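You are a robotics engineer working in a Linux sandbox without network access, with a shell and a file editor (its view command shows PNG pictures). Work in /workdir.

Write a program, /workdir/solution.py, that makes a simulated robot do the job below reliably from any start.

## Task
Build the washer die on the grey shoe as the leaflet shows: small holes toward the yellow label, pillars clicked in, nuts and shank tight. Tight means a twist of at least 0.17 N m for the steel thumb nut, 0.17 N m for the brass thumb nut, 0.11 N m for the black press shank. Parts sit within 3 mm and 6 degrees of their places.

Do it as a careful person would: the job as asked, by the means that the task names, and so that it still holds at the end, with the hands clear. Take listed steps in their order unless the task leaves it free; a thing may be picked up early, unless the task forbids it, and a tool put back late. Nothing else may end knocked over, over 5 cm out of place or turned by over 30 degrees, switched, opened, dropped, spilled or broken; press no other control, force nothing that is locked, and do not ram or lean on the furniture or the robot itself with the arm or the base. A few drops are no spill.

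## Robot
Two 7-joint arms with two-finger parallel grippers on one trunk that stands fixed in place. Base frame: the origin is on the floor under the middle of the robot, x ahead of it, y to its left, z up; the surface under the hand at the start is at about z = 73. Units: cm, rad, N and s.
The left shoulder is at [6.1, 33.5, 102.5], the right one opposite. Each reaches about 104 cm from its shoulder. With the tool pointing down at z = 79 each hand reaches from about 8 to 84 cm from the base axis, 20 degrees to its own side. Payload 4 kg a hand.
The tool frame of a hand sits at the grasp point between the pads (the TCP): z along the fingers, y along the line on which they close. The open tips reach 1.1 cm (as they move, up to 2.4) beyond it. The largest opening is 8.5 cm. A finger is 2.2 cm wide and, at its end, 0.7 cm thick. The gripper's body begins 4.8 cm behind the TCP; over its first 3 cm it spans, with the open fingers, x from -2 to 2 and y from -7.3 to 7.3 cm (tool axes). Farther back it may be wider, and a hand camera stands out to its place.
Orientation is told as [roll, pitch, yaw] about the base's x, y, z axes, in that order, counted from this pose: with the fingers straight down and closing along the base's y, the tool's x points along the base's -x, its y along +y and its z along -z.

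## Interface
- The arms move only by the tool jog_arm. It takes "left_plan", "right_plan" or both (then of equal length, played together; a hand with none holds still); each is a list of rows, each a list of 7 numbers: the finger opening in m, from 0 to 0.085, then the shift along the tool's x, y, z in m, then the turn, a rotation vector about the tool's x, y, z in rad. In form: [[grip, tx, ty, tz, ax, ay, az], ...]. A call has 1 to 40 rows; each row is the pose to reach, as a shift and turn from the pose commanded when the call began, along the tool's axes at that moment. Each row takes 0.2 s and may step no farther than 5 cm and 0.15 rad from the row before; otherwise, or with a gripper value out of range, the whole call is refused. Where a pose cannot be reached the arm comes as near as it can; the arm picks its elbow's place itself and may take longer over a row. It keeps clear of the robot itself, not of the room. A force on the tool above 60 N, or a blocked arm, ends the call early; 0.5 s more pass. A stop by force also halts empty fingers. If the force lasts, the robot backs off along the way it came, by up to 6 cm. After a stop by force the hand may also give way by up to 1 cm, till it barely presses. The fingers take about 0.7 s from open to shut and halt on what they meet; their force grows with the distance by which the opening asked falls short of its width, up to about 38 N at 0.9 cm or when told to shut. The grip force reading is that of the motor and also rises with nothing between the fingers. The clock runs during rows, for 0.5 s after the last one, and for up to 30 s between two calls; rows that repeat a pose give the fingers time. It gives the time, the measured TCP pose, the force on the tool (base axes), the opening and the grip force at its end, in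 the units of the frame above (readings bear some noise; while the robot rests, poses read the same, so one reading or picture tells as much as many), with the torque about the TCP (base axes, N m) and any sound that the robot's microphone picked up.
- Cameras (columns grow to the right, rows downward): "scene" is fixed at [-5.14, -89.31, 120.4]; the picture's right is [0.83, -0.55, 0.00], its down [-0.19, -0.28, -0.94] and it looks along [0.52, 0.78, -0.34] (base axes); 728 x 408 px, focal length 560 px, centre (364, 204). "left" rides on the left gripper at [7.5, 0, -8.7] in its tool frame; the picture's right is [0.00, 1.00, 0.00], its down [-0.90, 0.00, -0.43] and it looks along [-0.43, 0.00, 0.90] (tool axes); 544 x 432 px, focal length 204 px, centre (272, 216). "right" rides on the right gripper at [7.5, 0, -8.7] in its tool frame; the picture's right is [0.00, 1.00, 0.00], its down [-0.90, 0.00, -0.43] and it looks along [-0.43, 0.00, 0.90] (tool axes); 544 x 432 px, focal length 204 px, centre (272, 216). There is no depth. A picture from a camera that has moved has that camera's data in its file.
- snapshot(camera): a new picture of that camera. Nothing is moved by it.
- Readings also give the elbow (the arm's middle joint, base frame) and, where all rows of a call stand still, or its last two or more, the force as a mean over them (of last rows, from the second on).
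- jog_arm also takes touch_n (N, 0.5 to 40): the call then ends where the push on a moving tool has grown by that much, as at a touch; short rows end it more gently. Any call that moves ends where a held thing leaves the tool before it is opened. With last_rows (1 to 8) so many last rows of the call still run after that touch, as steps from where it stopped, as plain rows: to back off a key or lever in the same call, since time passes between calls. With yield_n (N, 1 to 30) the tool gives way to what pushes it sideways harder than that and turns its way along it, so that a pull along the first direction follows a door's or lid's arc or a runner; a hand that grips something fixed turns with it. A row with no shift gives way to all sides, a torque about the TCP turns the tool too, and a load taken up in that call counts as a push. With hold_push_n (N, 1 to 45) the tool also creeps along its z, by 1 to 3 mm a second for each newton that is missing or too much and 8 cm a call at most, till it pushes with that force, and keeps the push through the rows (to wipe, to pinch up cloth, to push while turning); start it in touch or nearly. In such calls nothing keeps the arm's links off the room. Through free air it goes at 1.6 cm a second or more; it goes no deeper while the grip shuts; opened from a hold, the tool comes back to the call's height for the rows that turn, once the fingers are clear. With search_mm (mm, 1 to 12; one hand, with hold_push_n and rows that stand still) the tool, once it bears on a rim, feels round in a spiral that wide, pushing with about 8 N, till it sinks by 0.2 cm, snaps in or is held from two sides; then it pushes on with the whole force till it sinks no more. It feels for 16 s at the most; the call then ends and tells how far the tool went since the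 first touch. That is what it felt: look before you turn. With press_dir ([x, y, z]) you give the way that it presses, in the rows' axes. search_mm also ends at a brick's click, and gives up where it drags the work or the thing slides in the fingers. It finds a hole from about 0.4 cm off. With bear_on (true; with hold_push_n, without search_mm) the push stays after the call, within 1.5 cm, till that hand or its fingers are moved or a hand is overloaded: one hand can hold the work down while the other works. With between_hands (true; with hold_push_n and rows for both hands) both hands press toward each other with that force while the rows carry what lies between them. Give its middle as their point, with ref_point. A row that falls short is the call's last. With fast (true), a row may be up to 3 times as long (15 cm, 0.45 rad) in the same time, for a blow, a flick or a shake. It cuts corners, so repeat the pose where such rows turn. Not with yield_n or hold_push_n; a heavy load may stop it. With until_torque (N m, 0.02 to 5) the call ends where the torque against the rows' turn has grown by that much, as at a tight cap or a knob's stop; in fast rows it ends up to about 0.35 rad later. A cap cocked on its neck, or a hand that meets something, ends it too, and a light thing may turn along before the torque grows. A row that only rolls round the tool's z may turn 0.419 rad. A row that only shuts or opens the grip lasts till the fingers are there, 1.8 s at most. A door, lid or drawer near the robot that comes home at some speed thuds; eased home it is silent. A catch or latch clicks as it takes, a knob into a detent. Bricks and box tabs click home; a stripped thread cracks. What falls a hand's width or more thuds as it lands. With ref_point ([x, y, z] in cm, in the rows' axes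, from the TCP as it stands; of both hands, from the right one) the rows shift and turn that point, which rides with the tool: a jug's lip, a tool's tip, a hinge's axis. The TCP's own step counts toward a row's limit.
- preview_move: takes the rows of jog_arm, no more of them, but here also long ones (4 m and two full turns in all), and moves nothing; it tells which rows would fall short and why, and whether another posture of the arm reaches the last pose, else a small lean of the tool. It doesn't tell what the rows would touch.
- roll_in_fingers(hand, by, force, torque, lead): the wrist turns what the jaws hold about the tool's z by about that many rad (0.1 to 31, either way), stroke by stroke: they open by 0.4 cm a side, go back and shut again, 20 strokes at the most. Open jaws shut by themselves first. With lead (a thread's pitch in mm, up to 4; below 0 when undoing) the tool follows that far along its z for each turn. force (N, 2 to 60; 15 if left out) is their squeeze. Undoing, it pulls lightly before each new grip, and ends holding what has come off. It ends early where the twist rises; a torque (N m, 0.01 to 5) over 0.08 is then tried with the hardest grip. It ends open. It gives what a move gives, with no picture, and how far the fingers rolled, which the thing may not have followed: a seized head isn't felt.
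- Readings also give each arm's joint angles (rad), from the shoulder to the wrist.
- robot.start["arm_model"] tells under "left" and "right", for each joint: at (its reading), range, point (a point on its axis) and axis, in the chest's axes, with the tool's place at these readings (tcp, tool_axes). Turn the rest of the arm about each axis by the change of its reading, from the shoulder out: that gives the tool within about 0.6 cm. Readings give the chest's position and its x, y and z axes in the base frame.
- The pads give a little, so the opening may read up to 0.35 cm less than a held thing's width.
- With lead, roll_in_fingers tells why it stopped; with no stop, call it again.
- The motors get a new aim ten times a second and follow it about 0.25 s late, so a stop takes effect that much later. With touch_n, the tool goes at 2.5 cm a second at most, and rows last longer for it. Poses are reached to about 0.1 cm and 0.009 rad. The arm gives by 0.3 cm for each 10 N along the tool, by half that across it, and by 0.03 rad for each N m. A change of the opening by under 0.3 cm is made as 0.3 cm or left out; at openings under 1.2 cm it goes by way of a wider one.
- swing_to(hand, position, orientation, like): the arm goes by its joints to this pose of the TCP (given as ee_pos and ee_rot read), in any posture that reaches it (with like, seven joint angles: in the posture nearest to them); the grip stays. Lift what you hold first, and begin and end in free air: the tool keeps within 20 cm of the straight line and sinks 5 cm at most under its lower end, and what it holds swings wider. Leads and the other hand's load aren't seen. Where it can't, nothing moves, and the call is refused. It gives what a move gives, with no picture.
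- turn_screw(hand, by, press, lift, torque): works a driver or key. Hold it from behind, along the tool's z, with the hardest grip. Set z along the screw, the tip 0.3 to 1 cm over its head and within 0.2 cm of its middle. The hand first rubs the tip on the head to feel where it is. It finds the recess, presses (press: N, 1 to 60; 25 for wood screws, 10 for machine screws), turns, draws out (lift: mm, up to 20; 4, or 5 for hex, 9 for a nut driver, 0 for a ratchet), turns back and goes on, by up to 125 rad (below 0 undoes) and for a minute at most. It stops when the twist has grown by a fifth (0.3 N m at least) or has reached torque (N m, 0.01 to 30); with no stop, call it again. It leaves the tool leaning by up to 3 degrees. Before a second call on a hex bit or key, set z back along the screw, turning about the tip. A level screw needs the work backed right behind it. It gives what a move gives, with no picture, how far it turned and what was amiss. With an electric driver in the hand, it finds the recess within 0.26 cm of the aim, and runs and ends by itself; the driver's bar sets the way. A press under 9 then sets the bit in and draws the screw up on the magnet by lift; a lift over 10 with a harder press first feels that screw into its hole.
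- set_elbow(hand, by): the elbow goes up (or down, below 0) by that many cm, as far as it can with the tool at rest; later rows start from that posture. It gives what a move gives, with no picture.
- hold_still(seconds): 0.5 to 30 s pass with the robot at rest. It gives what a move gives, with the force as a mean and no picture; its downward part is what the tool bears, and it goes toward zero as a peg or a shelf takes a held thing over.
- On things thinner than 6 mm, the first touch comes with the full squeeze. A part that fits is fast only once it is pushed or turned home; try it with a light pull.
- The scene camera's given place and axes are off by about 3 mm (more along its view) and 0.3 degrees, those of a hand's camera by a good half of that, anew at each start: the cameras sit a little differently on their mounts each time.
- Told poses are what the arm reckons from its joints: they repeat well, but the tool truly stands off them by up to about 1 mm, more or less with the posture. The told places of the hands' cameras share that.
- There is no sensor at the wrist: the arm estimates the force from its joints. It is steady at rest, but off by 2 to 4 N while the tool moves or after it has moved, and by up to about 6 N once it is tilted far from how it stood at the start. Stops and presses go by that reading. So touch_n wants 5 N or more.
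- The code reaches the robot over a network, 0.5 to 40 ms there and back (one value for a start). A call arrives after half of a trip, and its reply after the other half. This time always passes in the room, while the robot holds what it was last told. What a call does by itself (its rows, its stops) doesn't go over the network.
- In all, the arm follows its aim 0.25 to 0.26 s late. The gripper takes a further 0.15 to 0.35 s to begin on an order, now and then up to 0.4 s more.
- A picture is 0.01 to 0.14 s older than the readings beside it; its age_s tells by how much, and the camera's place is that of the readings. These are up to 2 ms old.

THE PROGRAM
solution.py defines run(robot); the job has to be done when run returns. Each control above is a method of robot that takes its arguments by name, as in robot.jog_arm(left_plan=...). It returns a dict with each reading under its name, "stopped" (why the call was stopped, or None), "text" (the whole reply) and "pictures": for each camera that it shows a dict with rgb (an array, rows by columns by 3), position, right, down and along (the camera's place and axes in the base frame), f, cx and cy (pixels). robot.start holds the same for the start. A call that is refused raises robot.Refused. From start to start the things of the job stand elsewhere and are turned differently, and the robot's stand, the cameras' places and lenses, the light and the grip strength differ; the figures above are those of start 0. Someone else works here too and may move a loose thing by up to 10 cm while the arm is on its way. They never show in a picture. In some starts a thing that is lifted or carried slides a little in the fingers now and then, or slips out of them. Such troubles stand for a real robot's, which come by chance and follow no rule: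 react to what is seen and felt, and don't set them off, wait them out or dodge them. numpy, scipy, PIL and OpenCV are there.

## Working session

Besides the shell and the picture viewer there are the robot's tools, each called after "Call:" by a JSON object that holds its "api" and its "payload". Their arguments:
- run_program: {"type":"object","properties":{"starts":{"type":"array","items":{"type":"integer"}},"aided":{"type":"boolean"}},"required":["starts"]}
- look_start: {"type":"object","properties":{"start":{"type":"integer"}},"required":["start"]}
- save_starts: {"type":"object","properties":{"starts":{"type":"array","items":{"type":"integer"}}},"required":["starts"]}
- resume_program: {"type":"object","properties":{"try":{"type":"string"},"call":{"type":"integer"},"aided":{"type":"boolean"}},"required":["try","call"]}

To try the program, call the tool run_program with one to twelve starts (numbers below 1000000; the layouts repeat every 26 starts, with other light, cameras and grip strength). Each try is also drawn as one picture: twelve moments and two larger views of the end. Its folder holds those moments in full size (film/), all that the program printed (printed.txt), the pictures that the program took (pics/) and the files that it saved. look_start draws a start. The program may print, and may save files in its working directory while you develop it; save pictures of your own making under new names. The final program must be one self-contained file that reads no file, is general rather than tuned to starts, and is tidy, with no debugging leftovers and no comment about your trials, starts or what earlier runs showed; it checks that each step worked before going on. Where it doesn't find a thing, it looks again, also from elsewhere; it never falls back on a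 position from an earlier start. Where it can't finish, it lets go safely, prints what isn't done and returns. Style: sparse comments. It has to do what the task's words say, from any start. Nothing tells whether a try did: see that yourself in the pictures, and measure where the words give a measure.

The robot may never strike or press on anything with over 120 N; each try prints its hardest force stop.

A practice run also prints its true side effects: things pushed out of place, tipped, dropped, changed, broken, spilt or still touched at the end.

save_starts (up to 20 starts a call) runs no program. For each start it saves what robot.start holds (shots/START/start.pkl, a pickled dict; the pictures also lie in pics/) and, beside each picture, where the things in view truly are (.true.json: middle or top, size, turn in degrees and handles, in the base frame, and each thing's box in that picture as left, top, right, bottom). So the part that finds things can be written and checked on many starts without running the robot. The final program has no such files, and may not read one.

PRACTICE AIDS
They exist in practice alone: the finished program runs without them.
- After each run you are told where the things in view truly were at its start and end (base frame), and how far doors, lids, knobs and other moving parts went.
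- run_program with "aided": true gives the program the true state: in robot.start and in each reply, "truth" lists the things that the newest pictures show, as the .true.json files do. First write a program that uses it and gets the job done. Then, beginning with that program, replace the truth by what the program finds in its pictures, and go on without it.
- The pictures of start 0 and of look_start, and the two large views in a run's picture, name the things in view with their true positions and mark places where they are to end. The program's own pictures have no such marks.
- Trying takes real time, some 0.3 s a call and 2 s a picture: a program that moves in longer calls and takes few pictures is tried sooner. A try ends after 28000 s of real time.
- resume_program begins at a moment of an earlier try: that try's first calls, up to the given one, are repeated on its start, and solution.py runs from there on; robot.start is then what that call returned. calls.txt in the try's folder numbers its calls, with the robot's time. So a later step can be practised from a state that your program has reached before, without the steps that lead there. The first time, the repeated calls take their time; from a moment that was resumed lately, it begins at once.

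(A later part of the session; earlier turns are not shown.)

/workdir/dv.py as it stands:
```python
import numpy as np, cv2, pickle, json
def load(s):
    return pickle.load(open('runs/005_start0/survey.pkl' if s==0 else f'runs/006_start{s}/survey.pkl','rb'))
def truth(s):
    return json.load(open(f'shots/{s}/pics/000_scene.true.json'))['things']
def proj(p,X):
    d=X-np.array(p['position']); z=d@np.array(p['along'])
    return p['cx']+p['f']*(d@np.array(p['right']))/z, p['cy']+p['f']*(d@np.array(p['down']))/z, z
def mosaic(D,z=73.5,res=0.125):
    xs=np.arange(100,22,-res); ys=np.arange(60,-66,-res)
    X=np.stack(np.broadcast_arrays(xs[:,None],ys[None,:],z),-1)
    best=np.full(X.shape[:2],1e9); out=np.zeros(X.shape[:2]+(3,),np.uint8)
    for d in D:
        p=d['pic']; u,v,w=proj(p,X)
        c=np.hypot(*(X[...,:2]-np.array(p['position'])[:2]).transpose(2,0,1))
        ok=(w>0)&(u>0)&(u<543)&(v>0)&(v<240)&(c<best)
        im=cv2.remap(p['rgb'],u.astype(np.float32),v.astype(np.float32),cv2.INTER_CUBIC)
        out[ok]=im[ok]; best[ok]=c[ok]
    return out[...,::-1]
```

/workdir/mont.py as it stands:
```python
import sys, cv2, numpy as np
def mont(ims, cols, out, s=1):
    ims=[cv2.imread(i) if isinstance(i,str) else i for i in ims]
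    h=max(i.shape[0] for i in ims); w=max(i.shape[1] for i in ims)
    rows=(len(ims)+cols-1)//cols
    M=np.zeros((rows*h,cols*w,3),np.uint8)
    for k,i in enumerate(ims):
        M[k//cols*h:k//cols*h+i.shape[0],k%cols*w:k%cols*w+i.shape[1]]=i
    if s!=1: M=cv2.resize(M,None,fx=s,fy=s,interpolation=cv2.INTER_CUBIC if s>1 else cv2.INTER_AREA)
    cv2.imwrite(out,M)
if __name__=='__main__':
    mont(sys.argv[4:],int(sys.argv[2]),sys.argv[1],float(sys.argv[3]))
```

View /workdir/v/a.png

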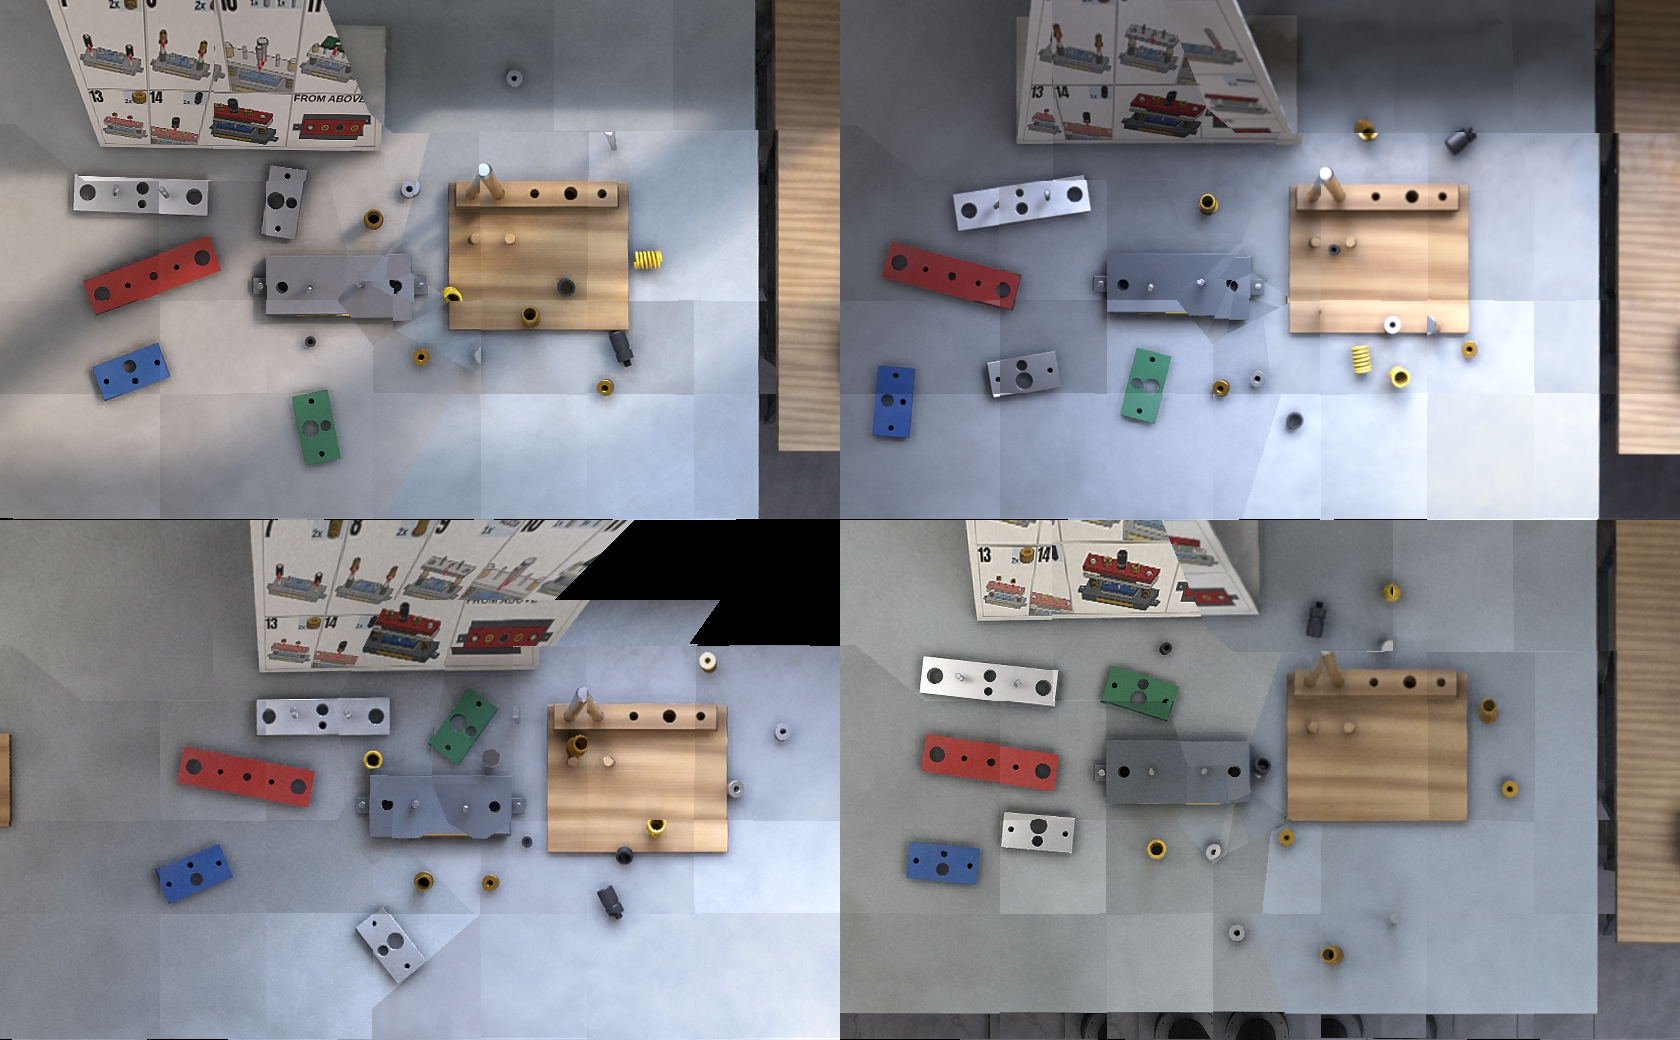

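View /workdir/v/b.png

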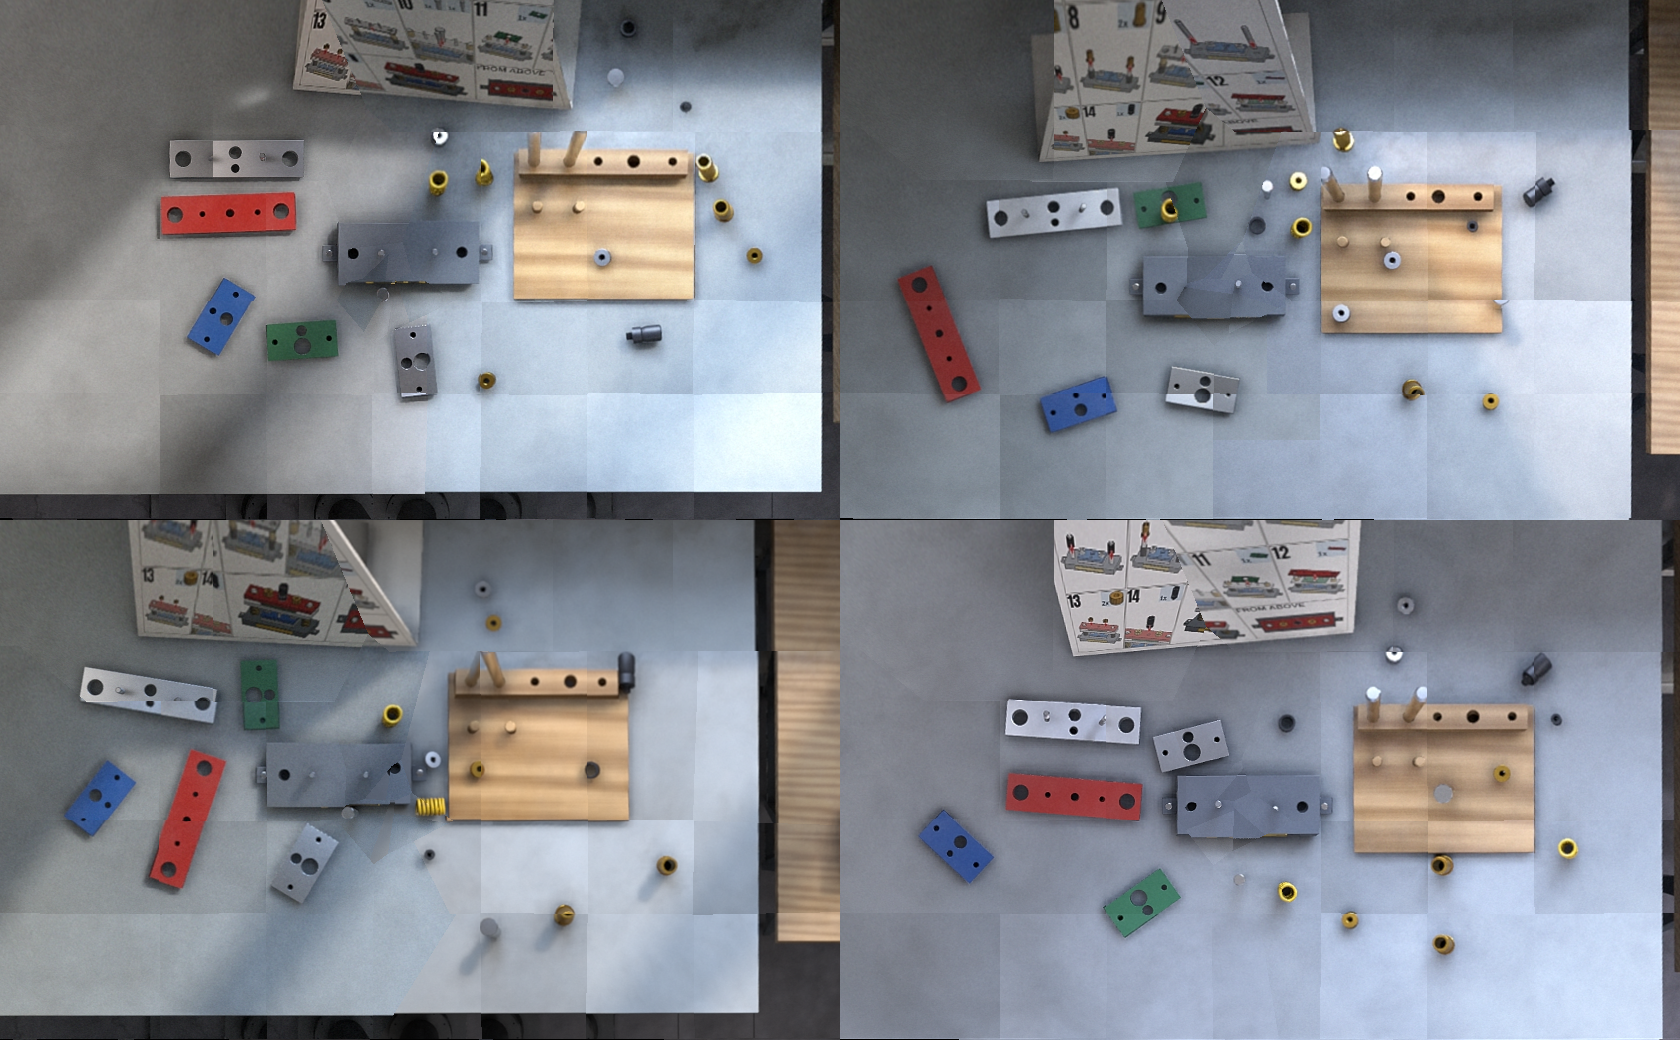

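```bash
mkdir -p /workdir/src; cd /workdir; cat > src/a_head.py <<'E'
"""Builds the washer die on the grey shoe.

Things are found by fitting the edges of solid models to hand-camera pictures.
Units are cm, rad and N, in the base frame unless a name says otherwise.
"""
import itertools

import cv2
import numpy as np
from scipy import ndimage
from scipy.spatial.transform import Rotation

PI = np.pi
UP = np.array([0.0, 0.0, 1.0])
TABLE = 73.0


def vec(*v):
    return np.array(v, float)


def unit(v):
    return v / (np.linalg.norm(v, axis=-1, keepdims=True) + 1e-12)


def wrap(a):
    return (a + PI) % (2 * PI) - PI


def turn(v):
    return Rotation.from_rotvec(v).as_matrix()


def rot_z(a):
    c, s = np.cos(a), np.sin(a)
    return np.array([[c, -s, 0], [s, c, 0], [0, 0, 1.0]])


def rot_y(a):
    c, s = np.cos(a), np.sin(a)
    return np.array([[c, 0, s], [0, 1.0, 0], [-s, 0, c]])


E
cat > src/b_solid.py <<'E'
# ---------------------------------------------------------------- solid models

class Solid:
    """Boxes (x0, x1, y0, y1, z0, z1) and upright rods less bores (x, y, r, z0, z1)."""

    def __init__(self, boxes=(), rods=(), bores=(), pitch=0.25):
        self.boxes = np.array(boxes, float).reshape(-1, 6)
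        self.rods = np.array(rods, float).reshape(-1, 5)
        self.bores = np.array(bores, float).reshape(-1, 5)
        self.pitch = pitch
        points, tangents = [], []
        for x, y, r, z0, z1 in np.vstack([self.rods, self.bores]):
            a = np.linspace(0, 2 * PI, max(12, int(2 * PI * round(r, 1) / pitch)), endpoint=False)
            for z in (z0, z1):
                points.append(np.c_[x + r * np.cos(a), y + r * np.sin(a), z + 0 * a])
                tangents.append(np.c_[-np.sin(a), np.cos(a), 0 * a])
        for box in self.boxes.reshape(-1, 3, 2):
            for k in range(3):
                n = max(1, int(round(box[k, 1] - box[k, 0]) / (2 * pitch)))
                for u, v in itertools.product(box[k - 1], box[k - 2]):
                    p = np.zeros((n, 3))
                    p[:, k] = box[k, 0] + (np.arange(n) + 0.5) / n * (box[k, 1] - box[k, 0])
                    p[:, k - 1], p[:, k - 2] = u, v
                    points.append(p)
                    tangents.append(np.tile(np.eye(3)[k], (n, 1)))
        self.points, self.tangents = np.vstack(points), np.vstack(tangents)
        self.middle = (self.points.min(0) + self.points.max(0)) / 2
        self.radius = np.linalg.norm(self.points - self.middle, axis=1).max()

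    def distance(self, p, hollow=True):
        """Signed distance of points from the surface."""
        def combine(*parts):
            outside = np.sqrt(sum(np.maximum(q, 0) ** 2 for q in parts))
            return outside + np.minimum(np.maximum.reduce(parts), 0)

        def rod(cx, cy, r, z0, z1):
            return combine(np.hypot(x - cx, y - cy) - r, np.maximum(z0 - z, z - z1))

        x, y, z = p[..., 0], p[..., 1], p[..., 2]
        d = np.full(x.shape, 1e3)
        for x0, x1, y0, y1, z0, z1 in self.boxes:
            d = np.minimum(d, combine(np.maximum(x0 - x, x - x1), np.maximum(y0 - y, y - y1),
                                      np.maximum(z0 - z, z - z1)))
        for r in self.rods:
            d = np.minimum(d, rod(*r))
        if hollow:
            for cx, cy, r, z0, z1 in self.bores:
                d = np.maximum(d, -rod(cx, cy, r, z0 - 0.1, z1 + 0.1))
        return d

    def all_edges(self, eye):
        points, tangents = [self.points], [self.tangents]
        for x, y, r, z0, z1 in self.rods:
            d = np.hypot(eye[0] - x, eye[1] - y)
            a, b = np.arctan2(eye[1] - y, eye[0] - x), np.arccos(min(1.0, r / max(d, 1e-6)))
            slant = d / np.hypot(d, eye[2] - z1)
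            n = int(round(z1 - z0, 1) * round(slant, 1) / self.pitch)
            z = z0 + (np.arange(n) + 0.5) / max(n, 1) * (z1 - z0)
            for t in (a - b, a + b):
                points.append(np.c_[x + r * np.cos(t) + 0 * z, y + r * np.sin(t) + 0 * z, z])
                tangents.append(np.tile(UP, (n, 1)))
        return np.vstack(points), np.vstack(tangents)

    def hides(self, p, eye, steps=(0.12, 0.25, 0.45, 0.7, 1.0, 1.4, 1.9, 2.5, 3.2, 4.2)):
        rays = p[:, None] + unit(eye - p)[:, None] * np.array(steps)[:, None]
        return self.distance(rays).min(1) < -0.02

    def edges(self, eye):
        """Points and tangents of the edges that are seen from a place in the model's frame."""
        p, t = self.all_edges(eye)
        seen = ~self.hides(p, eye)
        return p[seen], t[seen]


E
cat > src/c_view.py <<'E'
# ---------------------------------------------------------------- pictures

class View:
    """A picture with its camera; mount holds the camera's corrections (shift, turn)."""

    def __init__(self, picture, mount, blind=None):
        self.rgb = np.asarray(picture['rgb'])
        self.told_eye = np.array(picture['position'], float)
        axes = np.array([picture[k] for k in ('right', 'down', 'along')], float).T
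        self.told_axes = Rotation.from_matrix(axes).as_matrix()
        self.f = picture['f']
        self.centre = vec(picture['cx'], picture['cy']) - 0.5
        self.mount = mount
        self.usable = np.zeros(self.rgb.shape[:2], np.uint8)
        self.usable[3:-3, 3:-3] = 1
        if blind is not None:
            self.usable[blind] = 0
        self.image = cv2.GaussianBlur(self.rgb.astype(np.float32), (0, 0), 0.6)
        self.update()

    def update(self):
        self.eye = self.told_eye + self.told_axes @ self.mount[:3]
        self.axes = self.told_axes @ turn(self.mount[3:])

    def project(self, p):
        c = (p - self.eye) @ self.axes
        return self.centre + self.f * c[..., :2] / np.maximum(c[..., 2:], 0.5)

    def shows(self, p):
        return sample(self.usable, self.project(p), cv2.INTER_NEAREST) > 0

    def edge_offsets(self, p, t, reach):
        """Looks across model edges: image normals, offsets to the picture's edges, strengths."""
        uv = self.project(p)
        along = unit(self.project(p + 0.02 * t) - uv)
        normal = np.c_[-along[:, 1], along[:, 0]]
        s = np.arange(-reach - 1, reach + 1.01, 0.5)
        line = uv[:, None] + normal[:, None] * s[:, None]
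        colours = sum(sample(self.image, line + k * along[:, None]) for k in (-1.0, 0.0, 1.0)) / 3
        slope = np.sqrt(((colours[:, 2:] - colours[:, :-2]) ** 2).mean(-1))
        s, mid = s[2:-2], slope[:, 1:-1]
        peak = (mid >= slope[:, :-2]) & (mid > slope[:, 2:])
        worth = peak * mid / (mid + 12) * np.exp(-0.5 * (s / (0.7 * reach)) ** 2)
        k = worth.argmax(1)
        rows = np.arange(len(p))
        a, b, c = slope[rows, k], slope[rows, k + 1], slope[rows, k + 2]
        offset = s[k] + 0.25 * np.clip((a - c) / (a - 2 * b + c - 1e-6), -1, 1)
        return normal, offset, peak[rows, k] * b * b / (b * b + 25)


def sample(image, uv, mode=cv2.INTER_LINEAR):
    flat = np.ascontiguousarray(uv, np.float32).reshape(-1, 2)
    n = len(flat)
    padded = np.zeros((n // 1024 + 1, 1024, 2), np.float32)
    padded.reshape(-1, 2)[:n] = flat
    out = cv2.remap(image, padded, None, mode)
    return out.reshape((-1,) + image.shape[2:])[:n].reshape(uv.shape[:-1] + image.shape[2:])


E
cat > meas.py <<'E'
# offline dimension measurement
import json,glob
for f in ['a_head','b_solid','c_view']: exec(open(f'src/{f}.py').read())
from dv import load,truth
def blind():
    b=np.zeros((432,544),bool); b[240:,:205]=1; b[240:,340:]=1; b[345:]=1; return b
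def closeups(run,side):
    out=[]
    for j in sorted(glob.glob(f'runs/{run}/pics/*_{side}.json'))[1:]:
        p=json.load(open(j)); p['rgb']=cv2.imread(j[:-4]+'png')[...,::-1].copy(); out.append(p)
    return out
def genfit(build,x0,sig,views,mounts=(),iters=(4,3,3,2,2,1.5,1.5),msig=(.17,.17,.17,.003,.003,.003),maxd=30):
    # build(x)-> list of (solid,R,t)
    x=np.array(x0,float); sig=np.array(sig,float); nx=len(x); nm=6*len(mounts)
    for reach in iters:
        objs=build(x); pert=[]
        for k in range(nx):
            y=x.copy(); y[k]+=1e-5; pert.append(build(y))
        J=[];r=[];w=[]
        for v in views:
            v.update()
            for i,(S,R,t) in enumerate(objs):
                if np.linalg.norm(t-v.eye)>maxd: continue
                e=(v.eye-t)@R; p,T=S.all_edges(e); P=p@R.T+t
                ok=~S.hides(p,e)&v.shows(P)
                if ok.sum()<5: continue
                n,o,s=v.edge_offsets(P[ok],T[ok]@R.T,reach); uv=v.project(P[ok]); j=np.zeros((ok.sum(),nx+nm))
                for k in range(nx):
                    S2,R2,t2=pert[k][i]; p2=S2.all_edges(e)[0]
                    if len(p2)!=len(p): continue
                    j[:,k]=((v.project(p2[ok]@R2.T+t2)-uv)*n).sum(1)/1e-5
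                for m,mt in enumerate(mounts):
                    if mt is v.mount:
                        for k in range(6):
                            mt[k]+=1e-5; v.update(); j[:,nx+6*m+k]=((v.project(P[ok])-uv)*n).sum(1)/1e-5; mt[k]-=1e-5
                        v.update()
                J.append(j); r.append(o); w.append(s)
        J=np.vstack(J); r=np.concatenate(r); w=np.concatenate(w)
        ps=np.r_[sig,np.tile(msig,len(mounts))]; cur=np.r_[x-x0,np.ravel(mounts)]; d=np.zeros(nx+nm)
        for _ in range(5):
            ww=w/(1+((r-J@d)/(0.25*reach))**2)
            H=J.T@(J*ww[:,None])+np.diag(1/ps**2); d=np.linalg.solve(H,J.T@(ww*r)-cur/ps**2)
        x+=d[:nx]
        for m,mt in enumerate(mounts): mt+=d[nx+6*m:nx+6*m+6]
    for v in views: v.update()
    print('n',len(r),'medres',np.median(abs(r[w>.5])).round(2))
    return x
def draw(v,objs,c=None,half=60,k=5):
    uv0=v.project(objs[0][0].middle@objs[0][1].T+objs[0][2] if c is None else c)
    M=np.array([[k,0,-k*(uv0[0]-half)],[0,k,-k*(uv0[1]-half)]])
    im=cv2.warpAffine(v.rgb[...,::-1].copy(),M,(2*half*k,2*half*k),flags=cv2.INTER_CUBIC)
    for S,R,t in objs:
        p,_=S.edges((v.eye-t)@R)
        for q in v.project(p@R.T+t)@M[:,:2].T+M[:,2]: cv2.circle(im,(int(round(q[0])),int(round(q[1]))),1,(255,0,255),-1)
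    return im
E
python3 - <<'E'
exec(open('meas.py').read())
from mont import mont
# rectified, gridded views for first guesses
L=[View(p,np.zeros(6),blind()) for p in closeups('004_start0','left')]
def rect(v,c,z,hx,hy,res=0.025):
    xs=np.arange(c[0]+hx,c[0]-hx,-res); ys=np.arange(c[1]+hy,c[1]-hy,-res)
    X=np.stack(np.broadcast_arrays(xs[:,None],ys[None,:],z),-1)
    im=sample(v.rgb,v.project(X),cv2.INTER_CUBIC)[...,::-1].copy()
    for i in range(0,im.shape[0],40):
        for j in range(0,im.shape[1],40): cv2.circle(im,(j,i),1,(0,255,255),-1)
    return im
mont([rect(L[5],(57,0),75.5,6,15),rect(L[3],(68.7,28.4),74.2,4,11),rect(L[1],(45.4,30.7),74.2,4,11),rect(L[2],(56.4,26.7),74,4,7),rect(L[0],(31.6,13.8),74.2,6,7),rect(L[9],(43.4,-14.4),73.8,6,7)],2,'v/a.png',0.7)
E
```

```text
(no output)
```

View /workdir/v/a.png

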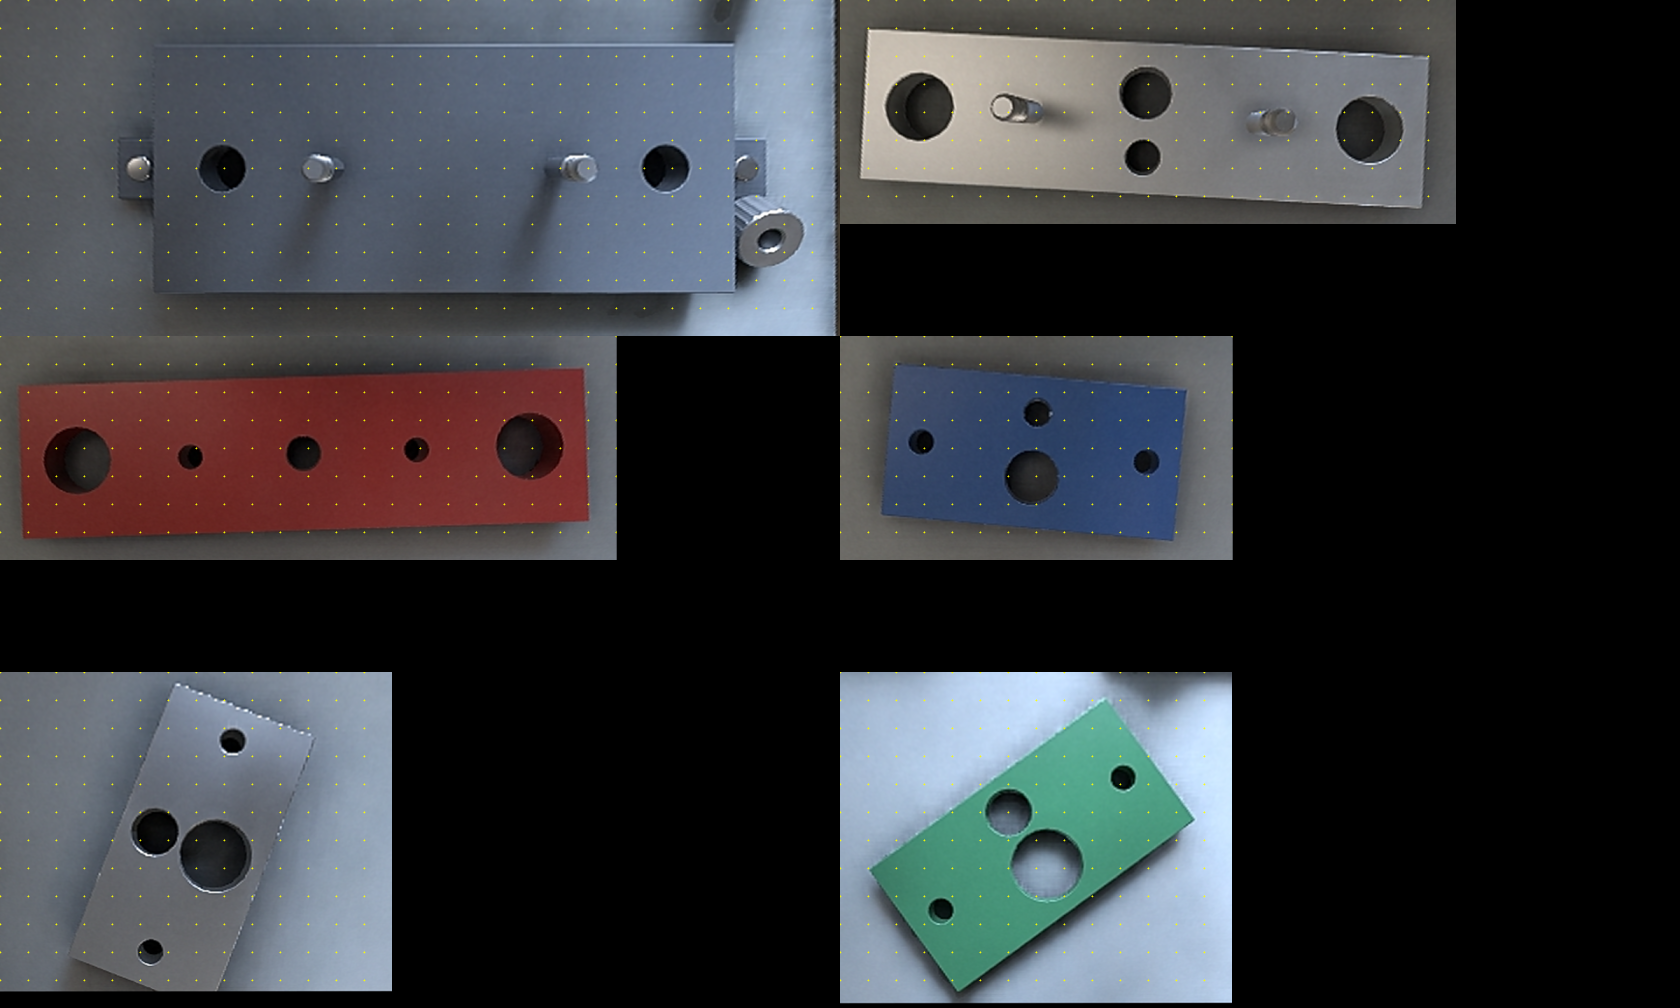

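```bash
cd /workdir; cat > m1.py <<'E'
exec(open('meas.py').read())
from mont import mont
np.set_printoptions(precision=3,suppress=True,linewidth=150)
mL=np.zeros(6); mR=np.zeros(6)
D=load(0)
V=[View(p,mL,blind()) for p in closeups('004_start0','left')]+[View(p,mR,blind()) for p in closeups('004_start0','right')]
V+=[View(d['pic'],mL if d['side']=='left' else mR,blind()) for d in D]
def shoe(x):
    X,Y,yaw,z0,hl,hw,H,px,pr,sx,sr,sh,el,ew,eh,bx,br,bh=x
    S=Solid([(-hl,hl,-hw,hw,0,H),(hl,el,-ew,ew,0,eh),(-el,-hl,-ew,ew,0,eh)],[(s*sx,0,sr,H,H+sh) for s in(-1,1)]+[(s*bx,0,br,eh,eh+bh) for s in (-1,1)],[(s*px,0,pr,H-1.5,H) for s in (-1,1)])
    return [(S,rot_z(yaw),vec(X,Y,z0))]
x=genfit(shoe,[57,-.85,-PI/2,73,10.5,4.5,2.4,8,.85,4,.4,3.2,13.4,1.2,.6,12.5,.45,.3],[1,1,.1,.001]+[.3]*14,V,[mL,mR],iters=(5,4,4,3,3,2,2,2,1.5,1.5),maxd=28)
print(dict(zip('X,Y,yaw,z0,hl,hw,H,px,pr,sx,sr,sh,el,ew,eh,bx,br,bh'.split(','),x.round(3).tolist())),mL,mR)
ims=[draw(V[i],shoe(x),half=150,k=2) for i in (5,8)]
def plate(x):
    X,Y,yaw,z0,hl,hw,H,sx,sr,by,br,ly,lr=x[:13]; rods=[]; bores=[(0,by,br,0,H),(0,ly,lr,0,H),(sx,0,sr,0,H),(-sx,0,sr,0,H)]
    if len(x)>13: rods=[(s*x[13],0,x[14],H,H+x[15]) for s in (-1,1)]
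    return [(Solid([(-hl,hl,-hw,hw,0,H)],rods,bores),rot_z(yaw),vec(X,Y,z0))]
d=PI/180
for n,x0 in [('die',[31.6,13.8,159*d,73,5.2,2.7,1.2,4,.45,.9,1.3,-1.4,.85]),('blue',[56.4,26.7,85*d,73,5.2,2.7,1.,4,.45,.9,.95,-1.4,.5]),('green',[43.4,-14.4,126*d,73,5.2,2.7,.8,4,.45,.9,1.3,-1.4,.85]),('punch',[68.7,28.4,-93*d,73,10,2.7,1.2,8,1.2,.9,.92,-1.4,.62,4,.4,3])]:
    x=genfit(plate,x0,[1,1,.1,.2]+[.3]*(len(x0)-4),V,maxd=22); print(n,x)
def red(x):
    X,Y,yaw,z0,hl,hw,H,sx,sr,px,pr,cr=x
    return [(Solid([(-hl,hl,-hw,hw,0,H)],[],[(0,0,cr,0,H)]+[(s*a,0,b,0,H) for s in(-1,1) for a,b in((sx,sr),(px,pr))]),rot_z(yaw),vec(X,Y,z0))]
x=genfit(red,[45.4,30.7,-88*d,73,10,2.7,1.2,4,.45,8,1.2,.62],[1,1,.1,.2]+[.3]*8,V,maxd=22); print('red',x)
def board(x):
    X,Y,yaw,hl,hw,H,bl,b0,b1,bh,p1,p2,h1,h2,h3,hy,r1,r2,r3,gy,gr,gh,g1,g2=x
    return [(Solid([(-hl,hl,-hw,hw,0,H),(-bl,bl,b0,b1,H,bh)],[(g,gy,gr,H,gh) for g in (g1,g2)]+[(p,hy,.8,bh,10.9) for p in (p1,p2)],[(h,hy,r,H,bh) for h,r in((h1,r1),(h2,r2),(h3,r3))]),rot_z(yaw),vec(X,Y,73))]
x=genfit(board,[61.2,-30.9,-PI/2,13.4,11,.9,12,7.4,10.4,3.0,-10.9,-5.9,-.7,4.5,9.3,8.8,.6,.9,.6,2.3,.7,2.8,-10,-4.7],[1,1,.1]+[.5]*21,V,iters=(8,6,6,4,4,3,3,2,2),maxd=35)
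print(dict(zip('X,Y,yaw,hl,hw,H,bl,b0,b1,bh,p1,p2,h1,h2,h3,hy,r1,r2,r3,gy,gr,gh,g1,g2'.split(','),x.round(3).tolist())))
ims+=[draw(V[i],board(x),half=150,k=2) for i in (14,13)]
mont(ims,2,'v/a.png')
pickle.dump((mL,mR),open('mount0.pkl','wb'))
E
sed -i 's/^import json,glob/import json,glob,pickle/' meas.py; time python3 m1.py
```

```text
n 3189 medres 0.32
{'X': 57.205, 'Y': -0.991, 'yaw': -1.57, 'z0': 73.0, 'hl': 10.49, 'hw': 4.491, 'H': 1.98, 'px': 7.991, 'pr': 0.85, 'sx': 3.955, 'sr': 0.356, 'sh': 3.127, 'el': 12.694, 'ew': 1.112, 'eh': 0.55, 'bx': 12.508, 'br': 0.207, 'bh': 0.024} [-0.148 -0.032  0.365 -0.004  0.001  0.   ] [ 0.042 -0.074 -0.043  0.001 -0.002 -0.002]
n 188 medres 0.2
die [31.571 13.813  2.767 72.848  5.196  2.69   1.148  4.001  0.43   0.888  1.266 -1.392  0.85 ]
n 457 medres 0.28
blue [56.421 26.657  1.483 72.855  5.196  2.675  0.915  4.01   0.436  0.9    0.973 -1.399  0.488]
n 447 medres 0.18
green [ 43.435 -14.387   2.2    72.819   5.185   2.673   0.749   3.996   0.427   0.914   1.289  -1.466   0.85 ]
n 808 medres 0.17
punch [68.67  28.404 -1.621 72.889  9.924  2.673  1.144  7.957  1.181  0.897  0.919 -1.395  0.623  3.986  0.393  2.888]
n 254 medres 0.09
red [45.406 30.737 -1.539 72.95   9.915  2.684  1.171  3.971  0.426  7.928  1.167  0.614]
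n 4530 medres 0.27
{'X': 61.197, 'Y': -30.472, 'yaw': -1.57, 'hl': 13.49, 'hw': 10.95, 'H': 0.67, 'bl': 12.146, 'b0': 7.067, 'b1': 10.582, 'bh': 2.454, 'p1': -10.496, 'p2': -5.495, 'h1': -0.505, 'h2': 4.506, 'h3': 10.014, 'hy': 8.834, 'r1': 0.613, 'r2': 0.927, 'r3': 0.62, 'gy': 2.541, 'gr': 0.726, 'gh': 2.474, 'g1': -9.988, 'g2': -4.001}
real	0m4.020s
user	0m5.924s
sys	0m0.152s
```

View /workdir/v/a.png

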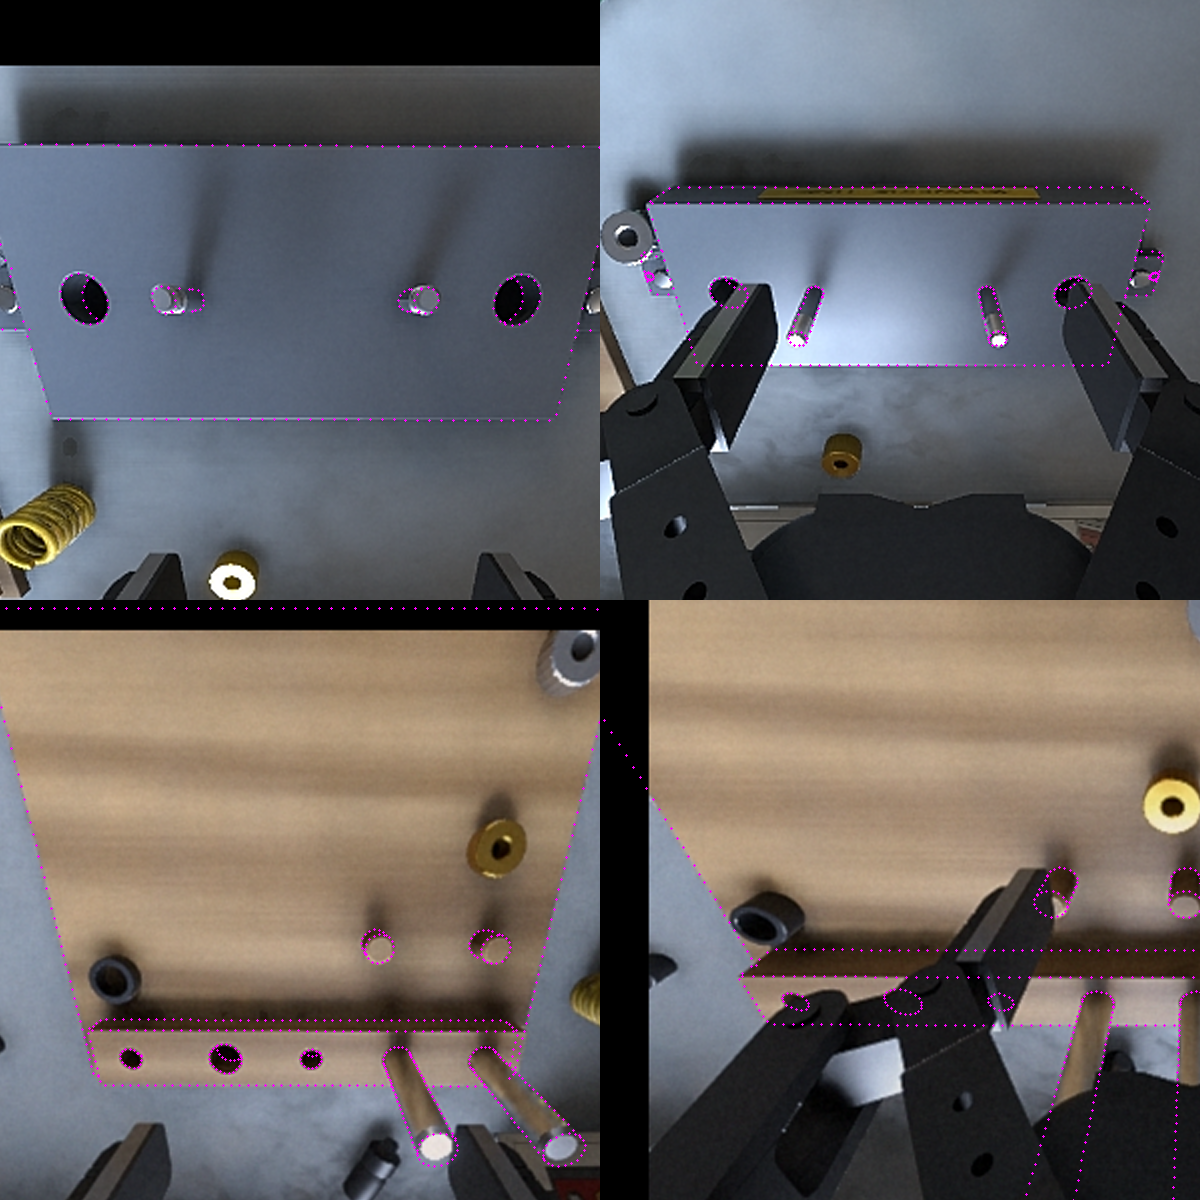

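```bash
cd /workdir; cat > m2.py <<'E'
exec(open('meas.py').read())
from mont import mont
np.set_printoptions(precision=3,suppress=True,linewidth=150)
mL,mR=pickle.load(open('mount0.pkl','rb'))
D=load(0)
V=[View(p,mL,blind()) for p in closeups('004_start0','left')]+[View(p,mR,blind()) for p in closeups('004_start0','right')]
V+=[View(d['pic'],mL if d['side']=='left' else mR,blind()) for d in D]
d=PI/180
def pl(hl,H,bores,rods=()): return Solid([(-hl,hl,-2.7,2.7,0,H)],rods,[(a,b,r,0,H) for a,b,r in bores])
st=[(4,0,.44),(-4,0,.44)]; pi=[(8,0,1.19),(-8,0,1.19)]
P=[pl(5.2,1.2,st+[(0,.9,1.29),(0,-1.4,.85)]),pl(5.2,1.,st+[(0,.9,.98),(0,-1.4,.49)]),pl(5.2,.8,st+[(0,.9,1.3),(0,-1.45,.85)]),pl(10,1.2,pi+[(0,.9,.93),(0,-1.4,.63)]),pl(10,1.2,pi+st+[(0,0,.62)])]
def allp(x):
    X,Y,yaw,H,sh,el,ew,eh,bx,br,bh=x[15:]
    S=Solid([(-10.5,10.5,-4.5,4.5,0,H),(10.5,el,-ew,ew,0,eh),(-el,-10.5,-ew,ew,0,eh)],[(s*4,0,.38,H,H+sh) for s in(-1,1)]+[(s*bx,0,br,eh,eh+bh) for s in (-1,1)],[(s*8,0,.85,H-1.5,H) for s in (-1,1)])
    return [(S,rot_z(yaw),vec(X,Y,73))]+[(p,rot_z(x[3*i+2]),vec(x[3*i],x[3*i+1],73)) for i,p in enumerate(P)]
x=genfit(allp,[31.6,13.8,159*d,56.4,26.7,85*d,43.4,-14.4,126*d,68.7,28.4,-93*d,45.4,30.7,-88*d,57.2,-1,-PI/2,2.1,3.1,12.7,1.2,.5,11.7,.45,.3],[.03,.03,.1]*5+[1,1,.1]+[.3]*8,V,[mL,mR],iters=(4,3,3,2,2,2,1.5,1.5),maxd=34)
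print(x[15:],mL,mR)
ims=[]
def rev(rods,bores=()):
    def f(x):
        e=dict(x=x)
        return [(Solid([],[(0,0,*eval(r,e)) for r in rods],[(0,0,*eval(r,e)) for r in bores],0.12),np.eye(3),vec(*x[:3]))]
    return f
def go(n,f,x0,ids,zs=0.001):
    x=genfit(f,x0,[.3,.3,zs]+[.2]*(len(x0)-3),V,iters=(3,2,2,2,1.5,1.5),maxd=26); print(n,x)
    c=x[:3]+[0,0,1]; vs=[v for v in V if v.shows(c[None])[0] and v.shows((c+[0,0,3])[None])[0] and np.linalg.norm(v.eye-c)<32]
    vs.sort(key=lambda v:-np.linalg.norm((v.eye-c)[:2])/np.linalg.norm(v.eye-c)**2)
    for v in vs[:2]: ims.append(draw(v,f(x),half=35,k=4))
go('bush',rev(['x[3],0,x[4]','x[5],x[4],x[6]'],['x[7],0,x[6]']),[43.5,-39.9,73,1.5,.4,1.15,3.95,.85],0)
go('Lpunch',rev(['x[3],0,x[4]','x[5],x[4],x[6]']),[38.2,-24.4,73,.9,4.4,1.2,4.9],0)
go('Spunch',rev(['x[3],0,x[4]','x[5],x[4],x[6]','x[7],x[6],x[8]']),[59.1,-48.3,73,.4,2,.6,4.4,.75,4.9],0)
go('nut',rev(['x[3],0,x[4]'],['x[5],0,x[4]']),[51.9,-19.2,73.9,1.2,1.4,.42],0)
go('Lring',rev(['x[3],0,x[4]'],['x[5],0,x[4]']),[65.6,-41,73.9,1.25,1.2,.9],0)
go('Sring',rev(['x[3],0,x[4]'],['x[5],0,x[4]']),[70.1,-50.4,73,.8,1.2,.4],0)
go('spring',rev(['x[3],0,x[4]'],['x[5],0,x[4]']),[66.8,-13.2,73,1.3,4,.9],0)
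def board(x):
    X,Y,yaw,hl,hw,H,bl,b0,b1,bh,p1,p2,h1,h2,h3,hy,r1,r2,r3,gy,gr,gh,g1,g2=x
    return [(Solid([(-hl,hl,-hw,hw,0,H),(-bl,bl,b0,b1,H,bh)],[(g,gy,gr,H,gh) for g in (g1,g2)]+[(p,hy,.8,bh,10.6) for p in (p1,p2)],[(h,hy,r,H,bh) for h,r in((h1,r1),(h2,r2),(h3,r3))]),rot_z(yaw),vec(X,Y,73))]
x=genfit(board,[61.2,-30.5,-PI/2,13.5,11,.9,12.1,7.05,10.55,2.6,-10.5,-5.5,-.5,4.5,10,8.8,.6,.9,.6,2.5,.7,2.6,-10,-4],[1,1,.1]+[.5]*21,V,iters=(4,3,3,2,2),maxd=35)
print(dict(zip('X,Y,yaw,hl,hw,H,bl,b0,b1,bh,p1,p2,h1,h2,h3,hy,r1,r2,r3,gy,gr,gh,g1,g2'.split(','),x.round(3).tolist())))
mont(ims,5,'v/a.png')
pickle.dump((mL,mR),open('mount0.pkl','wb'))
E
time python3 m2.py | grep -v medres
```

```text
[57.205 -0.991 -1.57   2.168  3.041 12.827  1.154  0.5   11.697  0.448  0.54 ] [-0.145  0.066  0.19  -0.004  0.001  0.001] [ 0.044 -0.036 -0.23  -0.    -0.002 -0.002]
bush [ 43.453 -39.901  73.      1.44    0.646   1.129   4.021   0.85 ]
Lpunch [ 38.217 -24.436  73.      0.897   4.64    1.188   4.747]
Spunch [ 59.093 -48.255  73.      0.39    1.966   0.6     4.607   0.728   4.922]
nut [ 51.922 -19.183  73.9     1.194   1.33    0.44 ]
Lring [ 65.62  -40.954  73.9     1.25    1.139   0.877]
Sring [ 70.146 -50.441  73.      0.774   1.067   0.393]
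spring [ 66.769 -13.203  73.      1.229   3.812   0.924]
{'X': 61.191, 'Y': -30.481, 'yaw': -1.57, 'hl': 13.478, 'hw': 10.951, 'H': 0.861, 'bl': 12.145, 'b0': 7.064, 'b1': 10.581, 'bh': 2.653, 'p1': -10.479, 'p2': -5.484, 'h1': -0.502, 'h2': 4.51, 'h3': 10.017, 'hy': 8.825, 'r1': 0.611, 'r2': 0.926, 'r3': 0.621, 'gy': 2.548, 'gr': 0.724, 'gh': 2.661, 'g1': -9.98, 'g2': -3.995}
real	0m7.003s
user	0m8.317s
sys	0m0.216s
```

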